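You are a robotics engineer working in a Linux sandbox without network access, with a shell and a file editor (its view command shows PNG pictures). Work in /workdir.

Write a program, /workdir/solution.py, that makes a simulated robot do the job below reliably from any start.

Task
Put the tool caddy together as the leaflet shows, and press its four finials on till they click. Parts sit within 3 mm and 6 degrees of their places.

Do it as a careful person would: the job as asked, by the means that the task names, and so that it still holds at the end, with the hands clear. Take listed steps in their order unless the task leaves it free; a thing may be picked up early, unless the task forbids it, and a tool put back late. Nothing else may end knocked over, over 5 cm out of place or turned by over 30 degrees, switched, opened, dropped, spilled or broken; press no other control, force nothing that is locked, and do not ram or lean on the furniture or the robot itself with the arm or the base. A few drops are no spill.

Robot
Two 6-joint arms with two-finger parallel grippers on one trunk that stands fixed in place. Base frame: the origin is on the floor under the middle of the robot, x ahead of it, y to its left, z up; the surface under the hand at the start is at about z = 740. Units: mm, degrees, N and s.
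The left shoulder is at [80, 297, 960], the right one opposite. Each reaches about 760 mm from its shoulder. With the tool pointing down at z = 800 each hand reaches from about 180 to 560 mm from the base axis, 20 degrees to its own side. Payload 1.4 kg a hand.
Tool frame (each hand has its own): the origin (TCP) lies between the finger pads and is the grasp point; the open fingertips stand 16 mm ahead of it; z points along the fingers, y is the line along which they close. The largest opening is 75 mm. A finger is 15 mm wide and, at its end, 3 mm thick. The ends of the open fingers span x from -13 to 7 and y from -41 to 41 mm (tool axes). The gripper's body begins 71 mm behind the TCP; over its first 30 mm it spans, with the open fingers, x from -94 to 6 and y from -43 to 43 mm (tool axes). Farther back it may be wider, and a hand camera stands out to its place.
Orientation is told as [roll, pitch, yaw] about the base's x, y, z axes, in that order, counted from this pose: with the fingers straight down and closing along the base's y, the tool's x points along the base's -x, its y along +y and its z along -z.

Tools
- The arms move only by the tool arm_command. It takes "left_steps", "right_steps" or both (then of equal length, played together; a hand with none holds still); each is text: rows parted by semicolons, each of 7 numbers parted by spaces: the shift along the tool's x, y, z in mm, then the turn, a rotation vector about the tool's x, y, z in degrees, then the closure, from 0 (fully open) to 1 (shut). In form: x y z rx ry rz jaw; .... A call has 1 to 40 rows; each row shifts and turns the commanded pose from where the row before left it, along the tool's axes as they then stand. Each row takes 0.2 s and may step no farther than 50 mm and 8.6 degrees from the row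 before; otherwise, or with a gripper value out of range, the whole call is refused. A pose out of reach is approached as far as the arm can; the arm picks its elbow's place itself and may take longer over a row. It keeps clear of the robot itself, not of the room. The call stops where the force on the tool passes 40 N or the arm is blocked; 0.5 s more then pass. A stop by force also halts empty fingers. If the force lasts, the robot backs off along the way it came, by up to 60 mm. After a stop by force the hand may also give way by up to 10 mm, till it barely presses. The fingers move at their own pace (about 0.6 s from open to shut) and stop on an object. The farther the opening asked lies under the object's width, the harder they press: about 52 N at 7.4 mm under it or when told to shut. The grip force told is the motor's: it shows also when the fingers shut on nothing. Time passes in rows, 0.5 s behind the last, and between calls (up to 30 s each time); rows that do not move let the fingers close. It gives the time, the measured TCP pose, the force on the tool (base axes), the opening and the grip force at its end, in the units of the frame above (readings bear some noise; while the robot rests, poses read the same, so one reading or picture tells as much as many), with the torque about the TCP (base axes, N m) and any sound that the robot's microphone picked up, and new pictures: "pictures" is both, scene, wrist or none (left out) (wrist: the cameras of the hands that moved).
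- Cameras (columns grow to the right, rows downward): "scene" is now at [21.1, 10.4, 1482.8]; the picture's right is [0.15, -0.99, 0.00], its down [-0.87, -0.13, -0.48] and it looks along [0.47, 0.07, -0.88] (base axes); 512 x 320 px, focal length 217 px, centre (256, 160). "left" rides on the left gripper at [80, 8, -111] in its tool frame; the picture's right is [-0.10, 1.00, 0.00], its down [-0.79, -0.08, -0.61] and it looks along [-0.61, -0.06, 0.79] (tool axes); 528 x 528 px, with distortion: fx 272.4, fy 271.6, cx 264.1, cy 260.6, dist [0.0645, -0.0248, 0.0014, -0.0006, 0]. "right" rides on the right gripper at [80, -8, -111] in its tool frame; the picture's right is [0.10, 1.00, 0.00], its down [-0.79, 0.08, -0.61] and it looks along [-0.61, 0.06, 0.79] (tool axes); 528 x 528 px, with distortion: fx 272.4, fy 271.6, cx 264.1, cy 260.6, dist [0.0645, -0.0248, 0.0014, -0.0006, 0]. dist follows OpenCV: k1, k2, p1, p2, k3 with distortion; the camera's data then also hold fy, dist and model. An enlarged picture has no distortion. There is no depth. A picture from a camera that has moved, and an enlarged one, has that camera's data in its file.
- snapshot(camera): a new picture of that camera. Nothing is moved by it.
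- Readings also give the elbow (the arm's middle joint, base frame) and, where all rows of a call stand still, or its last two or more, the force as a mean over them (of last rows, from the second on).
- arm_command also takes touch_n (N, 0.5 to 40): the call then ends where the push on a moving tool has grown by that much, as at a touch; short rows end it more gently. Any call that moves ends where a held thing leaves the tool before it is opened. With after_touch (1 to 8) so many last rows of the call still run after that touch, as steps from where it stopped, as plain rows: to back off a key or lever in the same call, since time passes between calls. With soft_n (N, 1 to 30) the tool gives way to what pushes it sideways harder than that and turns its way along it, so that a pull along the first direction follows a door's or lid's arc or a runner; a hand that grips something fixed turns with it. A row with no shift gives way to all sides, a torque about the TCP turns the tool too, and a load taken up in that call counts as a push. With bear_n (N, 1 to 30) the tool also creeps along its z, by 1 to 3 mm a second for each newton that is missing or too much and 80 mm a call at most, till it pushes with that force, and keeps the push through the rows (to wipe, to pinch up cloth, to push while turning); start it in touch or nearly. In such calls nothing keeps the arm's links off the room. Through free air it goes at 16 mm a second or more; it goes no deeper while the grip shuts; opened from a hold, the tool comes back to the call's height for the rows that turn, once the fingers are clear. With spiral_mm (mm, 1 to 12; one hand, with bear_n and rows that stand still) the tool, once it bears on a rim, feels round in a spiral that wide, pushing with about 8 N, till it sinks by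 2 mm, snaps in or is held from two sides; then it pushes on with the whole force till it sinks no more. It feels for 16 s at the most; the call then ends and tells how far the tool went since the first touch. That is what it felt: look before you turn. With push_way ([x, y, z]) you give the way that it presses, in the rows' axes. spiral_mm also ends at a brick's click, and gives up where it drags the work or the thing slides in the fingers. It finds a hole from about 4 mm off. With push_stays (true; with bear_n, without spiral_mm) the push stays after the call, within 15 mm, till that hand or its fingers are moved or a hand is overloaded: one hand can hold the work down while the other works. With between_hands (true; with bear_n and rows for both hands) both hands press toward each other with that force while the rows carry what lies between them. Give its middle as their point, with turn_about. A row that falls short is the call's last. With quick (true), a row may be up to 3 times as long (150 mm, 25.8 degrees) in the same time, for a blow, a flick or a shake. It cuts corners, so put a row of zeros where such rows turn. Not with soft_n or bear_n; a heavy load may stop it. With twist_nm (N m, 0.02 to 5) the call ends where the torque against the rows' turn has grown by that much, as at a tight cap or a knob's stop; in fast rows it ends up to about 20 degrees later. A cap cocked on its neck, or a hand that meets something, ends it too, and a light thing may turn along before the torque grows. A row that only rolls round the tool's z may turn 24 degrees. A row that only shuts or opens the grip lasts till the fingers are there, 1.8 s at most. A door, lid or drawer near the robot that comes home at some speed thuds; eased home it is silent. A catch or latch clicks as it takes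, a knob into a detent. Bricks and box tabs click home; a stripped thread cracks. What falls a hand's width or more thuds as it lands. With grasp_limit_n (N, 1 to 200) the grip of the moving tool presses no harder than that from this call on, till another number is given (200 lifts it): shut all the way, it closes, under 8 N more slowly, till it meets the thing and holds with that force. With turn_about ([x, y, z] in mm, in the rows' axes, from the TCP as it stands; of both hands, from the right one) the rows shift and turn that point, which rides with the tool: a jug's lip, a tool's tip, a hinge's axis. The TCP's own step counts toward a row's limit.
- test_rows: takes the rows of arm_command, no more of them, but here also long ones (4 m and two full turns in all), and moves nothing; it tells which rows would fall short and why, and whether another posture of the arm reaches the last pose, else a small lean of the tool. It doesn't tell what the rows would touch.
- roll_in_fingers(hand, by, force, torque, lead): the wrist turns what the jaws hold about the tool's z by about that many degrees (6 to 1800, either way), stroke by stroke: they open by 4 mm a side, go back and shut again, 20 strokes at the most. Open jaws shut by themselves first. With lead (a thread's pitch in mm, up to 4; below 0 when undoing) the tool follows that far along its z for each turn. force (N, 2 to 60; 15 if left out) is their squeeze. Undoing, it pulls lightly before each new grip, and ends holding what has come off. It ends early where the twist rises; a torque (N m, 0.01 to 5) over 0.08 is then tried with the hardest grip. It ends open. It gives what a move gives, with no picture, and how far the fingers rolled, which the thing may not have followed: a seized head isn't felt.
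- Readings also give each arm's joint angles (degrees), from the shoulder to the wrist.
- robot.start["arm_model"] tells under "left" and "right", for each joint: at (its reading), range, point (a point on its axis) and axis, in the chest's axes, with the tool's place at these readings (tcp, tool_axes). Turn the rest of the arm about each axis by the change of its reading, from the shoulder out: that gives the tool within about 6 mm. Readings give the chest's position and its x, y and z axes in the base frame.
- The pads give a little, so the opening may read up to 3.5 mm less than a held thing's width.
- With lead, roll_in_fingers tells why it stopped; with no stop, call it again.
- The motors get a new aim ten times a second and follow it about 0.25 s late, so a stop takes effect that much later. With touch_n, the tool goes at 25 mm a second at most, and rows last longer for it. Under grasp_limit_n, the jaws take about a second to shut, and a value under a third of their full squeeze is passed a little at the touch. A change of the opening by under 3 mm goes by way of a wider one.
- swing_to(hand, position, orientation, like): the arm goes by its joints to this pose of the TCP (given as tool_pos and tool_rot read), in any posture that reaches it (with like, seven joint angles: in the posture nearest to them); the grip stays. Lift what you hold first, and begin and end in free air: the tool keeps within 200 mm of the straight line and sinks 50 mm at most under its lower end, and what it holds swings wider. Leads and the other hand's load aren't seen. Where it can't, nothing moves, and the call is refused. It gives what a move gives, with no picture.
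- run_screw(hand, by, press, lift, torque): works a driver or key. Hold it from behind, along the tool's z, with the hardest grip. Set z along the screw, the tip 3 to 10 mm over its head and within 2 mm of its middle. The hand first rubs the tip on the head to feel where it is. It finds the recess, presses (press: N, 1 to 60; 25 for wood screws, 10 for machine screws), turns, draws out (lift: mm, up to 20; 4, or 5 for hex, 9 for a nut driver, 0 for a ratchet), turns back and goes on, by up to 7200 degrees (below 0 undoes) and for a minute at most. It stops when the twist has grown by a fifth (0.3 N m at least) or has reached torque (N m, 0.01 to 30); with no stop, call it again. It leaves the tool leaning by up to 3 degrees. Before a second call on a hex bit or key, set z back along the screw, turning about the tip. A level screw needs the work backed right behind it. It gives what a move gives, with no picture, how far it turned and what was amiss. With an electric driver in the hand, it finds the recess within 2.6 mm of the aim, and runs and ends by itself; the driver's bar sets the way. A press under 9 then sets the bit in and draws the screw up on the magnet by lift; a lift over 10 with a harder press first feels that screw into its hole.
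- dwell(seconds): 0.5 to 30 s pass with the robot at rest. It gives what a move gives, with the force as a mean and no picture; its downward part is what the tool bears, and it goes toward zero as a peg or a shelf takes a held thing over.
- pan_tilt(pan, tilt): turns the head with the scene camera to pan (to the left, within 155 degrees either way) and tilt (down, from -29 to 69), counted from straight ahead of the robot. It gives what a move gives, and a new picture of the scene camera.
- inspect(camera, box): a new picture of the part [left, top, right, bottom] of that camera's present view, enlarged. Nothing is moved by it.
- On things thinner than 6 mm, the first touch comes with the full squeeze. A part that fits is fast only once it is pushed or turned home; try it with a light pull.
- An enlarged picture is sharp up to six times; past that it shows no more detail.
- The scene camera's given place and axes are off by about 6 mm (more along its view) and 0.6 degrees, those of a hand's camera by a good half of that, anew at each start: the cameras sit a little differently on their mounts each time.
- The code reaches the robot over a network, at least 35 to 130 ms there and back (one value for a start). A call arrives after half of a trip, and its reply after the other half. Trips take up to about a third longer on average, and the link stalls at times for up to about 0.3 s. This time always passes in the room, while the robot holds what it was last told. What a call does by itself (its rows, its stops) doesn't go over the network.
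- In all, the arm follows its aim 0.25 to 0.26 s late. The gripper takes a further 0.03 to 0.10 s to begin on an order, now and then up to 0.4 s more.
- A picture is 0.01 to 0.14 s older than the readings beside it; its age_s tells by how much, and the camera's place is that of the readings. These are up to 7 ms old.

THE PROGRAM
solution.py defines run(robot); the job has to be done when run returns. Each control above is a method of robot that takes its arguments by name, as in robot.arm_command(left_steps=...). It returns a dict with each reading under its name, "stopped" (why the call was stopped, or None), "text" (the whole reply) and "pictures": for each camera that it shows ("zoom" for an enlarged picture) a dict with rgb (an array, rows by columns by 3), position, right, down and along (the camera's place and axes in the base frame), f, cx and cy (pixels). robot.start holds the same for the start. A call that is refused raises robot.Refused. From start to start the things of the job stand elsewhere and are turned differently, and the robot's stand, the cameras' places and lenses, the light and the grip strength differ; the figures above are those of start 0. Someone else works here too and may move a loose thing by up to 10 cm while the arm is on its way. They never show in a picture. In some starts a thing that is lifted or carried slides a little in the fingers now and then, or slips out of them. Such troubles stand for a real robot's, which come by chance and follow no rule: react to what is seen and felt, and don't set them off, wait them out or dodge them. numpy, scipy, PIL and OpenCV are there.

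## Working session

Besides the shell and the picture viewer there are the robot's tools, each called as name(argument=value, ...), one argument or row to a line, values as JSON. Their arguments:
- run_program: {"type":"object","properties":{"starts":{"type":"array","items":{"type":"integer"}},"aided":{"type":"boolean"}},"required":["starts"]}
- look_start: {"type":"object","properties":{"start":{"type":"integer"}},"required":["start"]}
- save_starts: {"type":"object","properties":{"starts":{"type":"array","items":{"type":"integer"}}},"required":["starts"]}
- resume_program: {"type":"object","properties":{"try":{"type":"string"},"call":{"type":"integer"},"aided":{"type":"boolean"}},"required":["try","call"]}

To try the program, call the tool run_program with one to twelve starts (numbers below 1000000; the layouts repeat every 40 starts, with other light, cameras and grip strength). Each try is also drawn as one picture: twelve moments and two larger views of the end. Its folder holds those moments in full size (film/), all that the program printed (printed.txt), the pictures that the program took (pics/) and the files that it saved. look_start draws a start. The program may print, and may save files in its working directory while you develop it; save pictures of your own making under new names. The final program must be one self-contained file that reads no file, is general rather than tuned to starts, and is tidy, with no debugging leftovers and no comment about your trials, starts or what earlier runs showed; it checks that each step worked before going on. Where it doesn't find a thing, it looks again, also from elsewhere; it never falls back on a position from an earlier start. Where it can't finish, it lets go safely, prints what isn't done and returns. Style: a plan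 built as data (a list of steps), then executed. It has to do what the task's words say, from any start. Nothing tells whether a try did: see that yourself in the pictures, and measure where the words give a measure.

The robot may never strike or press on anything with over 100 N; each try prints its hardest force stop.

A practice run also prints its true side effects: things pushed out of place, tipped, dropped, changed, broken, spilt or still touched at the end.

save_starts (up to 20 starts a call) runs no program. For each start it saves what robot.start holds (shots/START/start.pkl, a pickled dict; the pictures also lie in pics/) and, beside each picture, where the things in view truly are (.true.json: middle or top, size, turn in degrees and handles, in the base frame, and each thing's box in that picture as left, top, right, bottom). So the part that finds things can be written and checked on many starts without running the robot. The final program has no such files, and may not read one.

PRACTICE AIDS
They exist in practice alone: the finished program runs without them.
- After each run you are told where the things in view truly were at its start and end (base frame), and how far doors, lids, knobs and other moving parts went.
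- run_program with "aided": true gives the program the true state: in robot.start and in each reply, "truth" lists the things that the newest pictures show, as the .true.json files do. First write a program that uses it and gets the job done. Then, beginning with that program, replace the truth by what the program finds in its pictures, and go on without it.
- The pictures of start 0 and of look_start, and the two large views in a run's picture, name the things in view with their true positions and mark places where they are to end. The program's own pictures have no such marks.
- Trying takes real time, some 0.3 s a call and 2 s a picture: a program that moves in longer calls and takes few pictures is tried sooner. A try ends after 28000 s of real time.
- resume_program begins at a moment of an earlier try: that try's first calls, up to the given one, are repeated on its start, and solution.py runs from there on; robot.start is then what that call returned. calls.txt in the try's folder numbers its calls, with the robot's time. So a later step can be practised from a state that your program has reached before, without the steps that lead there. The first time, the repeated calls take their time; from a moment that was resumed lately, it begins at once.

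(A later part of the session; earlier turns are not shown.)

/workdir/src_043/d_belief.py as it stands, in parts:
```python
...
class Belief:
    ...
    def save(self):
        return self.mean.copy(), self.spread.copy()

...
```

run_program(
  starts=[461,409,410,411,412,413,414,415,416,417,418,419],
)

```text
start 461: the program ran to its end; ended at 1180 s after 703 calls; force stops 0; side effects: none; picture: runs/043_start461/film.png
truly, at the start (base frame, mm): caddy base middle [392.0, 125.0, 748.0], turned -156.0 degrees; grooved post middle [450.0, -163.0, 793.0], turned -85.0 degrees; grooved post middle [455.0, -221.0, 793.0], turned -175.0 degrees; grooved post middle [459.0, -279.0, 793.0], turned 5.0 degrees; grooved post middle [464.0, -337.0, 793.0], turned -85.0 degrees; cross divider middle [311.0, 352.0, 777.0], turned -83.0 degrees; short panel middle [394.0, 363.0, 781.0], turned -83.0 degrees; long panel middle [478.0, 373.0, 781.0], turned -83.0 degrees; cross divider middle [353.0, 357.0, 777.0], turned -83.0 degrees; short panel middle [436.0, 368.0, 781.0], turned -83.0 degrees; long panel middle [519.0, 379.0, 781.0], turned -83.0 degrees; handle board middle [561.0, 384.0, 807.0], turned -83.0 degrees; turned finial middle [387.0, -416.0, 753.0], turned 123.0 degrees; turned finial middle [532.0, -171.0, 753.0], turned -132.0 degrees; turned finial middle [325.0, -128.0, 753.0], turned 175.0 degrees; turned finial middle [341.0, -50.0, 753.0], turned -88.0 degrees
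truly, at the end (base frame, mm): caddy base middle [334.0, 72.0, 748.0], turned 174.0 degrees; grooved post middle [257.0, 133.0, 789.0], turned -96.0 degrees; grooved post middle [422.0, 116.0, 789.0], turned 174.0 degrees; grooved post middle [411.0, 11.0, 789.0], turned 84.0 degrees; grooved post middle [246.0, 27.0, 789.0], turned -5.0 degrees; cross divider middle [361.0, 69.0, 780.0], turned 84.0 degrees; short panel middle [416.0, 63.0, 791.0], turned 84.0 degrees; long panel middle [328.0, 19.0, 791.0], turned 174.0 degrees; cross divider middle [306.0, 75.0, 780.0], turned 84.0 degrees; short panel middle [251.0, 80.0, 791.0], turned 84.0 degrees; long panel middle [339.0, 125.0, 791.0], turned 175.0 degrees; handle board middle [333.0, 72.0, 817.0], turned 174.0 degrees; turned finial middle [257.0, 133.0, 839.0], turned 177.0 degrees; turned finial middle [422.0, 116.0, 839.0], turned -92.0 degrees; turned finial middle [411.0, 11.0, 839.0], turned 62.0 degrees; turned finial middle [246.0, 27.0, 839.0], turned -4.0 degrees
The caddy is put together.

start 409: the program ran to its end; ended at 1165 s after 706 calls; force stops 0; side effects: none; picture: runs/043_start409/film.png
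truly, at the start (base frame, mm): caddy base middle [390.0, 60.0, 748.0], turned 17.0 degrees; grooved post middle [421.0, -133.0, 793.0], turned -101.0 degrees; grooved post middle [410.0, -190.0, 793.0], turned 169.0 degrees; grooved post middle [399.0, -247.0, 793.0], turned -11.0 degrees; grooved post middle [389.0, -304.0, 793.0], turned -101.0 degrees; cross divider middle [339.0, 307.0, 777.0], turned -89.0 degrees; short panel middle [423.0, 308.0, 781.0], turned -89.0 degrees; long panel middle [507.0, 309.0, 781.0], turned -89.0 degrees; cross divider middle [381.0, 308.0, 777.0], turned -89.0 degrees; short panel middle [465.0, 309.0, 781.0], turned -89.0 degrees; long panel middle [549.0, 310.0, 781.0], turned -89.0 degrees; handle board middle [591.0, 310.0, 807.0], turned -89.0 degrees; turned finial middle [444.0, 197.0, 753.0], turned 114.0 degrees; turned finial middle [231.0, 177.0, 753.0], turned -155.0 degrees; turned finial middle [542.0, 9.0, 753.0], turned -94.0 degrees; turned finial middle [285.0, -211.0, 753.0], turned -135.0 degrees
truly, at the end (base frame, mm): caddy base middle [363.0, 32.0, 748.0], turned 17.0 degrees; grooved post middle [427.0, 107.0, 789.0], turned -163.0 degrees; grooved post middle [458.0, 5.0, 789.0], turned 107.0 degrees; grooved post middle [299.0, -43.0, 789.0], turned 17.0 degrees; grooved post middle [268.0, 59.0, 789.0], turned -73.0 degrees; cross divider middle [389.0, 41.0, 780.0], turned 107.0 degrees; short panel middle [442.0, 57.0, 791.0], turned 107.0 degrees; long panel middle [347.0, 83.0, 791.0], turned -163.0 degrees; cross divider middle [336.0, 25.0, 780.0], turned 107.0 degrees; short panel middle [283.0, 8.0, 791.0], turned 107.0 degrees; long panel middle [379.0, -19.0, 791.0], turned -163.0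 degrees; handle board middle [362.0, 33.0, 817.0], turned -163.0 degrees; turned finial middle [427.0, 107.0, 839.0], turned -169.0 degrees; turned finial middle [299.0, -43.0, 839.0], turned 163.0 degrees; turned finial middle [458.0, 5.0, 839.0], turned -51.0 degrees; turned finial middle [268.0, 59.0, 839.0], turned 46.0 degrees
Trouble in the step 'press the four finials on': the finial has slipped out.
The caddy is put together.

start 410: the program ran to its end; ended at 1070 s after 644 calls; force stops 0; side effects: none; picture: runs/043_start410/film.png
truly, at the start (base frame, mm): caddy base middle [486.0, 81.0, 748.0], turned 156.0 degrees; grooved post middle [491.0, -83.0, 793.0], turned -111.0 degrees; grooved post middle [470.0, -137.0, 793.0], turned 159.0 degrees; grooved post middle [449.0, -191.0, 793.0], turned -21.0 degrees; grooved post middle [428.0, -245.0, 793.0], turned -111.0 degrees; cross divider middle [254.0, 382.0, 777.0], turned -114.0 degrees; short panel middle [330.0, 348.0, 781.0], turned -114.0 degrees; long panel middle [407.0, 315.0, 781.0], turned -114.0 degrees; cross divider middle [292.0, 365.0, 777.0], turned -114.0 degrees; short panel middle [369.0, 331.0, 781.0], turned -114.0 degrees; long panel middle [446.0, 298.0, 781.0], turned -114.0 degrees; handle board middle [484.0, 281.0, 807.0], turned -114.0 degrees; turned finial middle [281.0, -284.0, 753.0], turned 64.0 degrees; turned finial middle [624.0, -125.0, 753.0], turned 55.0 degrees; turned finial middle [237.0, 29.0, 753.0], turned -13.0 degrees; turned finial middle [430.0, -431.0, 753.0], turned 60.0 degrees
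truly, at the end (base frame, mm): caddy base middle [333.0, 116.0, 748.0], turned 156.0 degrees; grooved post middle [280.0, 199.0, 789.0], turned -115.0 degrees; grooved post middle [431.0, 130.0, 789.0], turned 155.0 degrees; grooved post middle [236.0, 103.0, 789.0], turned -24.0 degrees; grooved post middle [387.0, 34.0, 789.0], turned 65.0 degrees; cross divider middle [308.0, 128.0, 780.0], turned 66.0 degrees; short panel middle [257.0, 151.0, 791.0], turned -114.0 degrees; long panel middle [311.0, 69.0, 791.0], turned 156.0 degrees; cross divider middle [359.0, 105.0, 780.0], turned 66.0 degrees; short panel middle [408.0, 82.0, 791.0], turned 66.0 degrees; long panel middle [355.0, 165.0, 791.0], turned 156.0 degrees; handle board middle [333.0, 116.0, 817.0], turned 156.0 degrees; turned finial middle [387.0, 34.0, 839.0], turned 7.0 degrees; turned finial middle [280.0, 199.0, 839.0], turned -107.0 degrees; turned finial middle [431.0, 130.0, 839.0], turned 90.0 degrees; turned finial middle [236.0, 103.0, 839.0], turned 178.0 degrees
Trouble in the step 'press the four finials on': the finial is not where it was.
The caddy is put together.

start 411: the program ran to its end; ended at 1003 s after 635 calls; force stops 0; side effects: none; picture: runs/043_start411/film.png
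truly, at the start (base frame, mm): caddy base middle [339.0, 101.0, 748.0], turned -133.0 degrees; grooved post middle [413.0, -150.0, 793.0], turned -104.0 degrees; grooved post middle [399.0, -206.0, 793.0], turned 166.0 degrees; grooved post middle [385.0, -262.0, 793.0], turned -14.0 degrees; grooved post middle [371.0, -319.0, 793.0], turned -104.0 degrees; cross divider middle [371.0, 401.0, 777.0], turned -113.0 degrees; short panel middle [448.0, 368.0, 781.0], turned -113.0 degrees; long panel middle [525.0, 335.0, 781.0], turned -113.0 degrees; cross divider middle [410.0, 385.0, 777.0], turned -113.0 degrees; short panel middle [487.0, 352.0, 781.0], turned -113.0 degrees; long panel middle [564.0, 318.0, 781.0], turned -113.0 degrees; handle board middle [603.0, 302.0, 807.0], turned -113.0 degrees; turned finial middle [528.0, -96.0, 753.0], turned 67.0 degrees; turned finial middle [521.0, -267.0, 753.0], turned 84.0 degrees; turned finial middle [648.0, -297.0, 753.0], turned 158.0 degrees; turned finial middle [350.0, -59.0, 753.0], turned 156.0 degrees
truly, at the end (base frame, mm): caddy base middle [339.0, 101.0, 748.0], turned -133.0 degrees; grooved post middle [358.0, 198.0, 789.0], turned -134.0 degrees; grooved post middle [435.0, 125.0, 789.0], turned 137.0 degrees; grooved post middle [321.0, 5.0, 789.0], turned 47.0 degrees; grooved post middle [244.0, 77.0, 789.0], turned -43.0 degrees; cross divider middle [320.0, 82.0, 780.0], turned 137.0 degrees; short panel middle [282.0, 41.0, 791.0], turned 137.0 degrees; long panel middle [377.0, 65.0, 791.0], turned -134.0 degrees; cross divider middle [359.0, 122.0, 780.0], turned 137.0 degrees; short panel middle [396.0, 161.0, 791.0], turned 136.0 degrees; long panel middle [301.0, 138.0, 791.0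], turned -133.0 degrees; handle board middle [340.0, 102.0, 817.0], turned -134.0 degrees; turned finial middle [321.0, 5.0, 839.0], turned 38.0 degrees; turned finial middle [244.0, 77.0, 839.0], turned 175.0 degrees; turned finial middle [358.0, 198.0, 839.0], turned -156.0 degrees; turned finial middle [435.0, 125.0, 839.0], turned 114.0 degrees
The caddy is put together.

start 412: the program ran to its end; ended at 893 s after 546 calls; force stops 0; side effects: none; picture: runs/043_start412/film.png
truly, at the start (base frame, mm): caddy base middle [468.0, -19.0, 748.0], turned 152.0 degrees; grooved post middle [559.0, -215.0, 793.0], turned -112.0 degrees; grooved post middle [516.0, -323.0, 793.0], turned -22.0 degrees; grooved post middle [495.0, -377.0, 793.0], turned -112.0 degrees; cross divider middle [260.0, 276.0, 777.0], turned -72.0 degrees; short panel middle [340.0, 302.0, 781.0], turned -72.0 degrees; long panel middle [420.0, 328.0, 781.0], turned -72.0 degrees; cross divider middle [300.0, 289.0, 777.0], turned -72.0 degrees; short panel middle [380.0, 315.0, 781.0], turned -72.0 degrees; long panel middle [460.0, 341.0, 781.0], turned -72.0 degrees; handle board middle [500.0, 354.0, 807.0], turned -72.0 degrees; turned finial middle [333.0, -257.0, 753.0], turned -159.0 degrees; turned finial middle [389.0, 130.0, 753.0], turned -165.0 degrees; turned finial middle [292.0, -412.0, 753.0], turned 77.0 degrees; turned finial middle [397.0, -227.0, 753.0], turned 121.0 degrees; panel rack middle [380.0, 315.0, 750.0], turned -72.0 degrees
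truly, at the end (base frame, mm): caddy base middle [375.0, -15.0, 748.0], turned -178.0 degrees; grooved post middle [457.0, 40.0, 789.0], turned -178.0 degrees; grooved post middle [291.0, 36.0, 789.0], turned -88.0 degrees; grooved post middle [460.0, -66.0, 789.0], turned 92.0 degrees; grooved post middle [294.0, -71.0, 789.0], turned 1.0 degrees; cross divider middle [402.0, -15.0, 780.0], turned -88.0 degrees; short panel middle [458.0, -13.0, 791.0], turned -88.0 degrees; long panel middle [376.0, -69.0, 791.0], turned 1.0 degrees; cross divider middle [346.0, -16.0, 780.0], turned -88.0 degrees; short panel middle [292.0, -18.0, 791.0], turned -88.0 degrees; long panel middle [373.0, 38.0, 791.0], turned 2.0 degrees; handle board middle [374.0, -15.0, 817.0], turned 1.0 degrees; turned finial middle [291.0, 36.0, 839.0], turned -171.0 degrees; turned finial middle [457.0, 40.0, 839.0], turned -88.0 degrees; turned finial middle [460.0, -66.0, 839.0], turned 112.0 degrees; turned finial middle [294.0, -71.0, 839.0], turned 71.0 degrees
The caddy is put together.

start 413: the program ran to its end; ended at 1116 s after 699 calls; force stops 0; side effects: none; picture: runs/043_start413/film.png
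truly, at the start (base frame, mm): caddy base middle [479.0, 15.0, 748.0], turned -106.0 degrees; grooved post middle [508.0, -171.0, 793.0], turned -97.0 degrees; grooved post middle [501.0, -228.0, 793.0], turned 173.0 degrees; grooved post middle [493.0, -286.0, 793.0], turned -7.0 degrees; grooved post middle [486.0, -343.0, 793.0], turned -97.0 degrees; cross divider middle [325.0, 317.0, 777.0], turned -100.0 degrees; short panel middle [408.0, 302.0, 781.0], turned -100.0 degrees; long panel middle [491.0, 288.0, 781.0], turned -100.0 degrees; cross divider middle [367.0, 310.0, 777.0], turned -100.0 degrees; short panel middle [450.0, 295.0, 781.0], turned -100.0 degrees; long panel middle [532.0, 281.0, 781.0], turned -100.0 degrees; handle board middle [574.0, 274.0, 807.0], turned -100.0 degrees; turned finial middle [325.0, -36.0, 753.0], turned -85.0 degrees; turned finial middle [301.0, -270.0, 753.0], turned -103.0 degrees; turned finial middle [418.0, -203.0, 753.0], turned -161.0 degrees; post rack middle [497.0, -257.0, 750.0], turned -97.0 degrees
truly, at the end (base frame, mm): caddy base middle [378.0, 19.0, 748.0], turned -106.0 degrees; grooved post middle [351.0, 114.0, 789.0], turned -107.0 degrees; grooved post middle [453.0, 84.0, 789.0], turned 164.0 degrees; grooved post middle [406.0, -75.0, 789.0], turned 74.0 degrees; grooved post middle [304.0, -45.0, 789.0], turned -16.0 degrees; cross divider middle [370.0, -7.0, 780.0], turned 164.0 degrees; short panel middle [354.0, -60.0, 791.0], turned 164.0 degrees; long panel middle [429.0, 4.0, 791.0], turned 74.0 degrees; cross divider middle [386.0, 46.0, 780.0], turned 164.0 degrees; short panel middle [401.0, 99.0, 791.0], turned 164.0 degrees; long panel middle [327.0, 35.0, 791.0],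 turned 74.0 degrees; handle board middle [378.0, 19.0, 817.0], turned 74.0 degrees; turned finial middle [351.0, 114.0, 839.0], turned -125.0 degrees; turned finial middle [453.0, 84.0, 839.0], turned 18.0 degrees; turned finial middle [406.0, -75.0, 839.0], turned -149.0 degrees; turned finial middle [304.0, -45.0, 839.0], turned -57.0 degrees
The caddy is put together.

start 414: the program ran to its end; ended at 1040 s after 641 calls; force stops 0; side effects: none; picture: runs/043_start414/film.png
truly, at the start (base frame, mm): caddy base middle [459.0, 66.0, 748.0], turned 171.0 degrees; grooved post middle [498.0, -151.0, 793.0], turned -84.0 degrees; grooved post middle [504.0, -209.0, 793.0], turned -174.0 degrees; grooved post middle [510.0, -267.0, 793.0], turned 6.0 degrees; grooved post middle [515.0, -324.0, 793.0], turned -84.0 degrees; cross divider middle [412.0, 342.0, 777.0], turned -110.0 degrees; short panel middle [491.0, 313.0, 781.0], turned -110.0 degrees; long panel middle [570.0, 284.0, 781.0], turned -110.0 degrees; cross divider middle [452.0, 328.0, 777.0], turned -110.0 degrees; short panel middle [531.0, 299.0, 781.0], turned -110.0 degrees; long panel middle [609.0, 270.0, 781.0], turned -110.0 degrees; handle board middle [649.0, 255.0, 807.0], turned -110.0 degrees; turned finial middle [322.0, 190.0, 753.0], turned -150.0 degrees; turned finial middle [268.0, -371.0, 753.0], turned 9.0 degrees; turned finial middle [340.0, -272.0, 753.0], turned 125.0 degrees; post rack middle [507.0, -238.0, 750.0], turned -84.0 degrees
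truly, at the end (base frame, mm): caddy base middle [373.0, 36.0, 748.0], turned 171.0 degrees; grooved post middle [299.0, 102.0, 789.0], turned -99.0 degrees; grooved post middle [463.0, 75.0, 789.0], turned 170.0 degrees; grooved post middle [446.0, -30.0, 789.0], turned 81.0 degrees; grooved post middle [282.0, -3.0, 789.0], turned -9.0 degrees; cross divider middle [400.0, 32.0, 780.0], turned 81.0 degrees; short panel middle [454.0, 23.0, 791.0], turned 81.0 degrees; long panel middle [364.0, -16.0, 791.0], turned 171.0 degrees; cross divider middle [345.0, 41.0, 780.0], turned 81.0 degrees; short panel middle [290.0, 50.0, 791.0], turned 81.0 degrees; long panel middle [381.0, 89.0, 791.0], turned 171.0 degrees; handle board middle [372.0, 36.0, 817.0], turned 171.0 degrees; turned finial middle [463.0, 75.0, 839.0], turned -77.0 degrees; turned finial middle [299.0, 102.0, 839.0], turned 119.0 degrees; turned finial middle [282.0, -3.0, 839.0], turned 115.0 degrees; turned finial middle [446.0, -30.0, 839.0], turned 1.0 degrees
The caddy is put together.

start 415: the program ran to its end; ended at 1359 s after 766 calls; force stops 0; side effects: none; picture: runs/043_start415/film.png
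truly, at the start (base frame, mm): caddy base middle [495.0, 114.0, 748.0], turned -163.0 degrees; grooved post middle [494.0, -162.0, 793.0], turned -88.0 degrees; grooved post middle [496.0, -220.0, 793.0], turned -178.0 degrees; grooved post middle [500.0, -336.0, 793.0], turned -88.0 degrees; cross divider middle [355.0, 308.0, 777.0], turned -84.0 degrees; short panel middle [438.0, 317.0, 781.0], turned -84.0 degrees; long panel middle [522.0, 325.0, 781.0], turned -84.0 degrees; cross divider middle [397.0, 312.0, 777.0], turned -84.0 degrees; short panel middle [480.0, 321.0, 781.0], turned -84.0 degrees; long panel middle [564.0, 329.0, 781.0], turned -84.0 degrees; handle board middle [606.0, 333.0, 807.0], turned -84.0 degrees; turned finial middle [596.0, -135.0, 753.0], turned -122.0 degrees; turned finial middle [556.0, -53.0, 753.0], turned 10.0 degrees; turned finial middle [591.0, -382.0, 753.0], turned 163.0 degrees; turned finial middle [433.0, -197.0, 753.0], turned -124.0 degrees; post rack middle [497.0, -249.0, 750.0], turned -88.0 degrees
truly, at the end (base frame, mm): caddy base middle [414.0, 18.0, 748.0], turned -164.0 degrees; grooved post middle [480.0, 92.0, 789.0], turned -165.0 degrees; grooved post middle [509.0, -10.0, 789.0], turned 106.0 degrees; grooved post middle [319.0, 47.0, 789.0], turned -74.0 degrees; grooved post middle [348.0, -55.0, 789.0], turned 16.0 degrees; cross divider middle [441.0, 26.0, 780.0], turned -74.0 degrees; short panel middle [494.0, 41.0, 791.0], turned -74.0 degrees; long panel middle [428.0, -33.0, 791.0], turned 16.0 degrees; cross divider middle [387.0, 11.0, 780.0], turned -74.0 degrees; short panel middle [334.0, -4.0, 791.0], turned -74.0 degrees; long panel middle [399.0, 70.0, 791.0], turned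 16.0 degrees; handle board middle [414.0, 19.0, 817.0], turned 16.0 degrees; turned finial middle [348.0, -55.0, 839.0], turned -52.0 degrees; turned finial middle [534.0, -46.0, 753.0], turned 4.0 degrees; turned finial middle [319.0, 47.0, 839.0], turned -32.0 degrees; turned finial middle [509.0, -10.0, 839.0], turned -59.0 degrees
Trouble in the step 'stand the four posts in the base': the base is not where it was.
Trouble in the step 'stand the four posts in the base': the finial is not where it was.
Trouble in the step 'press the four finials on': there is no room for the hand at the finial.
Trouble in the step 'press the four finials on': a finial or its seat is out of reach.
Trouble in the step 'press the four finials on': a finial or its seat is out of reach.
Trouble in the step 'press the four finials on': a finial or its seat is out of reach.
Trouble in the step 'press the four finials on': a finial or its seat is out of reach.
Trouble in the step 'press the four finials on': a finial or its seat is out of reach.
Trouble in the step 'press the four finials on': a finial or its seat is out of reach.
Trouble in the step 'press the four finials on': a finial or its seat is out of reach.
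Not done: press the four finials on; put the racks back; take the hands away

start 416: the program ran to its end; ended at 1164 s after 730 calls; force stops 0; side effects: none; picture: runs/043_start416/film.png
truly, at the start (base frame, mm): caddy base middle [461.0, 58.0, 748.0], turned 93.0 degrees; grooved post middle [455.0, -133.0, 793.0], turned -59.0 degrees; grooved post middle [485.0, -183.0, 793.0], turned -149.0 degrees; grooved post middle [515.0, -232.0, 793.0], turned 31.0 degrees; grooved post middle [545.0, -282.0, 793.0], turned -59.0 degrees; cross divider middle [351.0, 392.0, 777.0], turned -119.0 degrees; short panel middle [425.0, 351.0, 781.0], turned -119.0 degrees; long panel middle [498.0, 310.0, 781.0], turned -119.0 degrees; cross divider middle [388.0, 371.0, 777.0], turned -119.0 degrees; short panel middle [461.0, 330.0, 781.0], turned -119.0 degrees; long panel middle [535.0, 289.0, 781.0], turned -119.0 degrees; handle board middle [571.0, 268.0, 807.0], turned -119.0 degrees; turned finial middle [593.0, -2.0, 753.0], turned 118.0 degrees; turned finial middle [325.0, 5.0, 753.0], turned -156.0 degrees; turned finial middle [385.0, -420.0, 753.0], turned -50.0 degrees; turned finial middle [381.0, -357.0, 753.0], turned 17.0 degrees
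truly, at the end (base frame, mm): caddy base middle [364.0, 34.0, 748.0], turned 94.0 degrees; grooved post middle [317.0, -52.0, 789.0], turned 4.0 degrees; grooved post middle [305.0, 113.0, 789.0], turned -86.0 degrees; grooved post middle [411.0, 121.0, 789.0], turned -176.0 degrees; grooved post middle [423.0, -45.0, 789.0], turned 95.0 degrees; cross divider middle [361.0, 62.0, 780.0], turned -176.0 degrees; short panel middle [369.0, -49.0, 791.0], turned -176.0 degrees; long panel middle [417.0, 38.0, 791.0], turned 94.0 degrees; cross divider middle [365.0, 6.0, 780.0], turned -176.0 degrees; short panel middle [358.0, 117.0, 791.0], turned -176.0 degrees; long panel middle [311.0, 31.0, 791.0], turned 94.0 degrees; handle board middle [363.0, 34.0, 817.0], turned 95.0 degrees; turned finial middle [411.0, 121.0, 839.0], turned -170.0 degrees; turned finial middle [317.0, -52.0, 839.0], turned -74.0 degrees; turned finial middle [305.0, 113.0, 839.0], turned 15.0 degrees; turned finial middle [423.0, -45.0, 839.0], turned 70.0 degrees
The caddy is put together.

start 417: the program ran to its end; ended at 977 s after 607 calls; force stops 0; side effects: none; picture: runs/043_start417/film.png
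truly, at the start (base frame, mm): caddy base middle [269.0, 133.0, 748.0], turned 30.0 degrees; grooved post middle [412.0, -201.0, 793.0], turned -81.0 degrees; grooved post middle [420.0, -258.0, 793.0], turned -171.0 degrees; grooved post middle [429.0, -316.0, 793.0], turned 9.0 degrees; grooved post middle [438.0, -373.0, 793.0], turned -81.0 degrees; cross divider middle [282.0, 351.0, 777.0], turned -85.0 degrees; short panel middle [366.0, 359.0, 781.0], turned -85.0 degrees; long panel middle [449.0, 366.0, 781.0], turned -85.0 degrees; cross divider middle [324.0, 355.0, 777.0], turned -85.0 degrees; short panel middle [408.0, 362.0, 781.0], turned -85.0 degrees; long panel middle [491.0, 370.0, 781.0], turned -85.0 degrees; handle board middle [533.0, 373.0, 807.0], turned -85.0 degrees; turned finial middle [332.0, -65.0, 753.0], turned 43.0 degrees; turned finial middle [244.0, -151.0, 753.0], turned 12.0 degrees; turned finial middle [519.0, -122.0, 753.0], turned -115.0 degrees; turned finial middle [248.0, -264.0, 753.0], turned 53.0 degrees
truly, at the end (base frame, mm): caddy base middle [336.0, 75.0, 748.0], turned 30.0 degrees; grooved post middle [237.0, 80.0, 789.0], turned -60.0 degrees; grooved post middle [381.0, 163.0, 789.0], turned -150.0 degrees; grooved post middle [434.0, 71.0, 789.0], turned 120.0 degrees; grooved post middle [290.0, -12.0, 789.0], turned 30.0 degrees; cross divider middle [312.0, 62.0, 780.0], turned 120.0 degrees; short panel middle [264.0, 34.0, 791.0], turned 120.0 degrees; long panel middle [309.0, 121.0, 791.0], turned -150.0 degrees; cross divider middle [360.0, 90.0, 780.0], turned 120.0 degrees; short panel middle [408.0, 117.0, 791.0], turned 120.0 degrees; long panel middle [362.0, 29.0, 791.0], turned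 -150.0 degrees; handle board middle [336.0, 76.0, 817.0], turned -150.0 degrees; turned finial middle [434.0, 71.0, 839.0], turned -36.0 degrees; turned finial middle [381.0, 163.0, 839.0], turned 72.0 degrees; turned finial middle [290.0, -12.0, 839.0], turned 155.0 degrees; turned finial middle [237.0, 80.0, 839.0], turned 53.0 degrees
The caddy is put together.

start 418: the program ran to its end; ended at 1168 s after 670 calls; force stops 0; side effects: none; picture: runs/043_start418/film.png
truly, at the start (base frame, mm): caddy base middle [363.0, 55.0, 748.0], turned 145.0 degrees; grooved post middle [271.0, -196.0, 793.0], turned -61.0 degrees; grooved post middle [299.0, -247.0, 793.0], turned -151.0 degrees; grooved post middle [327.0, -298.0, 793.0], turned 29.0 degrees; grooved post middle [354.0, -349.0, 793.0], turned -61.0 degrees; cross divider middle [298.0, 327.0, 777.0], turned -99.0 degrees; short panel middle [381.0, 314.0, 781.0], turned -99.0 degrees; long panel middle [464.0, 301.0, 781.0], turned -99.0 degrees; cross divider middle [339.0, 320.0, 777.0], turned -99.0 degrees; short panel middle [422.0, 308.0, 781.0], turned -99.0 degrees; long panel middle [505.0, 295.0, 781.0], turned -99.0 degrees; handle board middle [547.0, 289.0, 807.0], turned -99.0 degrees; turned finial middle [203.0, -126.0, 753.0], turned -92.0 degrees; turned finial middle [360.0, -127.0, 753.0], turned 8.0 degrees; panel rack middle [422.0, 308.0, 750.0], turned -99.0 degrees; post rack middle [313.0, -273.0, 750.0], turned -61.0 degrees
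truly, at the end (base frame, mm): caddy base middle [330.0, 55.0, 748.0], turned 145.0 degrees; grooved post middle [232.0, 59.0, 789.0], turned -35.0 degrees; grooved post middle [292.0, 147.0, 789.0], turned -125.0 degrees; grooved post middle [429.0, 52.0, 789.0], turned 145.0 degrees; grooved post middle [368.0, -35.0, 789.0], turned 55.0 degrees; cross divider middle [307.0, 71.0, 780.0], turned 55.0 degrees; short panel middle [261.0, 102.0, 791.0], turned -124.0 degrees; long panel middle [299.0, 12.0, 791.0], turned 145.0 degrees; cross divider middle [353.0, 40.0, 780.0], turned 55.0 degrees; short panel middle [399.0, 8.0, 791.0], turned 55.0 degrees; long panel middle [360.0, 100.0, 791.0], turned 145.0 degrees; handle board middle [330.0, 55.0, 817.0], turned 146.0 degrees; turned finial middle [292.0, 147.0, 839.0], turned -119.0 degrees; turned finial middle [232.0, 59.0, 839.0], turned -25.0 degrees; turned finial middle [429.0, 52.0, 839.0], turned 63.0 degrees; turned finial middle [368.0, -35.0, 839.0], turned 76.0 degrees
The caddy is put together.

start 419: the program ran to its end; ended at 1064 s after 647 calls; force stops 0; side effects: none; picture: runs/043_start419/film.png
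truly, at the start (base frame, mm): caddy base middle [281.0, 77.0, 748.0], turned -64.0 degrees; grooved post middle [382.0, -124.0, 793.0], turned -77.0 degrees; grooved post middle [395.0, -181.0, 793.0], turned -167.0 degrees; grooved post middle [407.0, -237.0, 793.0], turned 13.0 degrees; grooved post middle [420.0, -294.0, 793.0], turned -77.0 degrees; cross divider middle [176.0, 304.0, 777.0], turned -77.0 degrees; short panel middle [258.0, 323.0, 781.0], turned -77.0 degrees; long panel middle [340.0, 341.0, 781.0], turned -77.0 degrees; cross divider middle [217.0, 313.0, 777.0], turned -77.0 degrees; short panel middle [299.0, 332.0, 781.0], turned -77.0 degrees; long panel middle [381.0, 351.0, 781.0], turned -77.0 degrees; handle board middle [422.0, 360.0, 807.0], turned -77.0 degrees; turned finial middle [501.0, -172.0, 753.0], turned 179.0 degrees; turned finial middle [247.0, -231.0, 753.0], turned -179.0 degrees; turned finial middle [296.0, -134.0, 753.0], turned -149.0 degrees; turned finial middle [343.0, -387.0, 753.0], turned 17.0 degrees
truly, at the end (base frame, mm): caddy base middle [313.0, 46.0, 748.0], turned -64.0 degrees; grooved post middle [302.0, -52.0, 789.0], turned 26.0 degrees; grooved post middle [324.0, 145.0, 789.0], turned -154.0 degrees; grooved post middle [228.0, 98.0, 789.0], turned -64.0 degrees; cross divider middle [326.0, 20.0, 780.0], turned 26.0 degrees; short panel middle [349.0, -28.0, 791.0], turned 26.0 degrees; long panel middle [265.0, 23.0, 791.0], turned -64.0 degrees; cross divider middle [301.0, 70.0, 780.0], turned 26.0 degrees; short panel middle [276.0, 121.0, 791.0], turned 26.0 degrees; long panel middle [360.0, 70.0, 791.0], turned -64.0 degrees; handle board middle [313.0, 45.0, 817.0], turned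 -63.0 degrees; turned finial middle [324.0, 145.0, 839.0], turned -124.0 degrees; turned finial middle [228.0, 98.0, 839.0], turned 175.0 degrees; turned finial middle [302.0, -52.0, 839.0], turned 162.0 degrees; turned finial middle [397.0, -5.0, 839.0], turned 100.0 degrees; panel rack middle [298.0, 335.0, 750.0], turned -77.0 degrees
The caddy is put together.
```

```bash
cd /workdir; md5sum solution.py; wc solution.py; ls runs/043_start415; cat runs/043_start415/printed.txt | tail -40
```

```text
a3f27176c3e296d7011c10c5806fb5d3  solution.py
  2310  13924 113615 solution.py
calls.txt
film
film.png
pics
printed.txt
solution.py
Trouble in the step 'stand the four posts in the base': the base is not where it was.
Trouble in the step 'stand the four posts in the base': the finial is not where it was.
Trouble in the step 'press the four finials on': there is no room for the hand at the finial.
Trouble in the step 'press the four finials on': a finial or its seat is out of reach.
Trouble in the step 'press the four finials on': a finial or its seat is out of reach.
Trouble in the step 'press the four finials on': a finial or its seat is out of reach.
Trouble in the step 'press the four finials on': a finial or its seat is out of reach.
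Trouble in the step 'press the four finials on': a finial or its seat is out of reach.
Trouble in the step 'press the four finials on': a finial or its seat is out of reach.
Trouble in the step 'press the four finials on': a finial or its seat is out of reach.
Not done: press the four finials on; put the racks back; take the hands away
```

View /workdir/runs/043_start415/film.png

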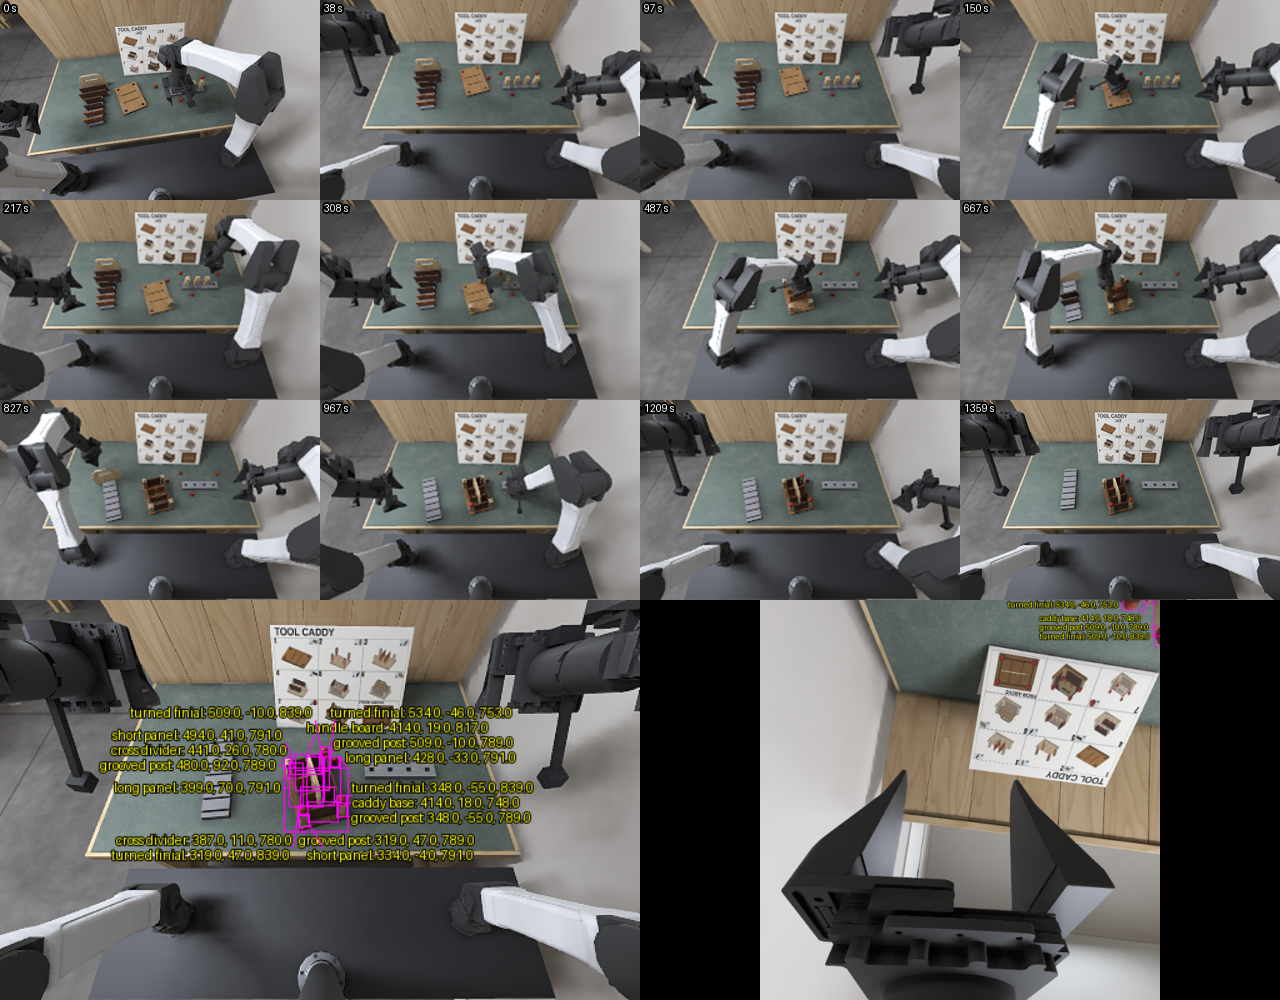

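```bash
cd /workdir; ls runs | tail -15; for d in runs/043_start*; do cmp -s $d/solution.py solution.py && echo "$d same file" || echo "$d DIFFERENT"; sed 's/^/    /' $d/printed.txt | uniq; done; cat dev/measure.py; ls dev | head -80
```

```text
042_start420
042_start421
042_start433
043_start409
043_start410
043_start411
043_start412
043_start413
043_start414
043_start415
043_start416
043_start417
043_start418
043_start419
043_start461
runs/043_start409 same file
    Trouble in the step 'press the four finials on': the finial has slipped out.
    The caddy is put together.
runs/043_start410 same file
    Trouble in the step 'press the four finials on': the finial is not where it was.
    The caddy is put together.
runs/043_start411 same file
    The caddy is put together.
runs/043_start412 same file
    The caddy is put together.
runs/043_start413 same file
    The caddy is put together.
runs/043_start414 same file
    The caddy is put together.
runs/043_start415 same file
    Trouble in the step 'stand the four posts in the base': the base is not where it was.
    Trouble in the step 'stand the four posts in the base': the finial is not where it was.
    Trouble in the step 'press the four finials on': there is no room for the hand at the finial.
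    Trouble in the step 'press the four finials on': a finial or its seat is out of reach.
    Not done: press the four finials on; put the racks back; take the hands away
runs/043_start416 same file
    The caddy is put together.
runs/043_start417 same file
    The caddy is put together.
runs/043_start418 same file
    The caddy is put together.
runs/043_start419 same file
    The caddy is put together.
runs/043_start461 same file
    The caddy is put together.
import sys, numpy as np
# per line: start | base x y yaw | kind x y z yaw ; ...
SEAT={'p':([(83*a,53*b) for a in(1,-1) for b in(1,-1)],789,0,90),'f':([(83*a,53*b) for a in(1,-1) for b in(1,-1)],839,0,0),
 'd':([(28,0),(-28,0)],780,90,180),'s':([(83,0),(-83,0)],791,90,180),'l':([(0,53),(0,-53)],791,0,180),'h':([(0,0)],817,0,180)}
for line in sys.stdin:
    if not line.strip(): continue
    n,b,ps=line.split('|'); bx,by,yaw=map(float,b.split()); c,s=np.cos(np.radians(yaw)),np.sin(np.radians(yaw)); W=A=0; cnt=''
    for p in ps.split(';'):
        k,*v=p.split(); x,y,z,t=map(float,v); seats,sz,sy,per=SEAT[k]; cnt+=k
        loc=np.array([c*(x-bx)+s*(y-by),-s*(x-bx)+c*(y-by),z])
        W=max(W,min(np.linalg.norm(loc-(*q,sz)) for q in seats))
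        if per: A=max(A,abs((t-yaw-sy+per/2)%per-per/2))
    print(n,len(cnt),'parts; worst %.1f mm, %.0f deg'%(W,A))
aims.py
armerr.pkl
cal.py
cal2.py
cal3.py
cal4.py
cr.py
dm.py
e1.py
e10.py
e11.py
e12.py
e2.py
e3.py
e4.py
e5.py
e6.py
e7.py
e8.py
e9.py
e_arm_shiver.py.txt
ext.py
fake.py
fi.py
ho.py
js.py
kin_probe.py
lib.py
measure.py
mont.py
mount.pkl
ov.py
pl.py
pl2.py
replay.py
se.py
se2.py
se3.py
sf.py
sm.py
spy.py
t.py
t10.py
t11.py
t12.py
t13.py
t14.py
t15.py
t16.py
t17.py
t18.py
t19.py
t2.py
t20.py
t3.py
t4.py
t5.py
t6.py
t7.py
t8.py
t9.py
xlib.py
```

```bash
cd /workdir; ls runs/043_start415/film runs/043_start419/film; ls runs/043_start419/pics | tail -8; grep -nE "open\(|pickle|imwrite|\.save|truth|TODO|debug" solution.py | head
```

```text
runs/043_start415/film:
00_0s.png
01_38s.png
02_97s.png
03_150s.png
04_217s.png
05_308s.png
06_487s.png
07_667s.png
08_827s.png
09_967s.png
10_1209s.png
11_1359s.png

runs/043_start419/film:
00_0s.png
01_37s.png
02_72s.png
03_126s.png
04_178s.png
05_256s.png
06_357s.png
07_504s.png
08_660s.png
09_815s.png
10_952s.png
11_1064s.png
677_left.json
677_left.png
680_left.json
680_left.png
683_left.json
683_left.png
697_left.json
697_left.png
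642:    belief, before = body.belief, body.belief.save()
1247:        old, saved = stand.seat, self.belief.save() if stand.seat is not None else None
1257:            saved_now = self.belief.save()
1259:            tried.append((score, frame, self.belief.save()))
1309:        saved, seat, tried = self.belief.save(), body.seat, []
1315:            tried.append((merit, score, body.seat, self.belief.save()))
2062:    old, saved = (part.holder, part.seat, part.pivot), bench.belief.save()
```

```bash
cd /workdir; python3 - <<'E'
import glob
from PIL import Image, ImageDraw
ds=sorted(glob.glob('runs/043_start*'))
W,H=480,360
m=Image.new('RGB',(W*4,H*3))
for i,d in enumerate(ds):
    f=sorted(glob.glob(d+'/film/*.png'))[-1]; im=Image.open(f).convert('RGB'); w,h=im.size
    c=im.crop((int(w*.27),int(h*.15),int(w*.73),int(h*.70))).resize((W,H),Image.LANCZOS)
    ImageDraw.Draw(c).text((4,4),d[-3:],fill='yellow'); m.paste(c,(W*(i%4),H*(i//4)))
m.save('dev/ends_043.png'); print(w,h)
for k in range(2):
    m=Image.new('RGB',(640*3,400*2))
    for i,d in enumerate(ds[6*k:6*k+6]):
        c=Image.open(d+'/film.png').convert('RGB').crop((0,600,640,1000)); ImageDraw.Draw(c).text((4,4),d[-3:],fill='cyan'); m.paste(c,(640*(i%3),400*(i//3)))
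    m.save('dev/ends_043_labels%d.png'%k)
E
```

```text
640 400
```

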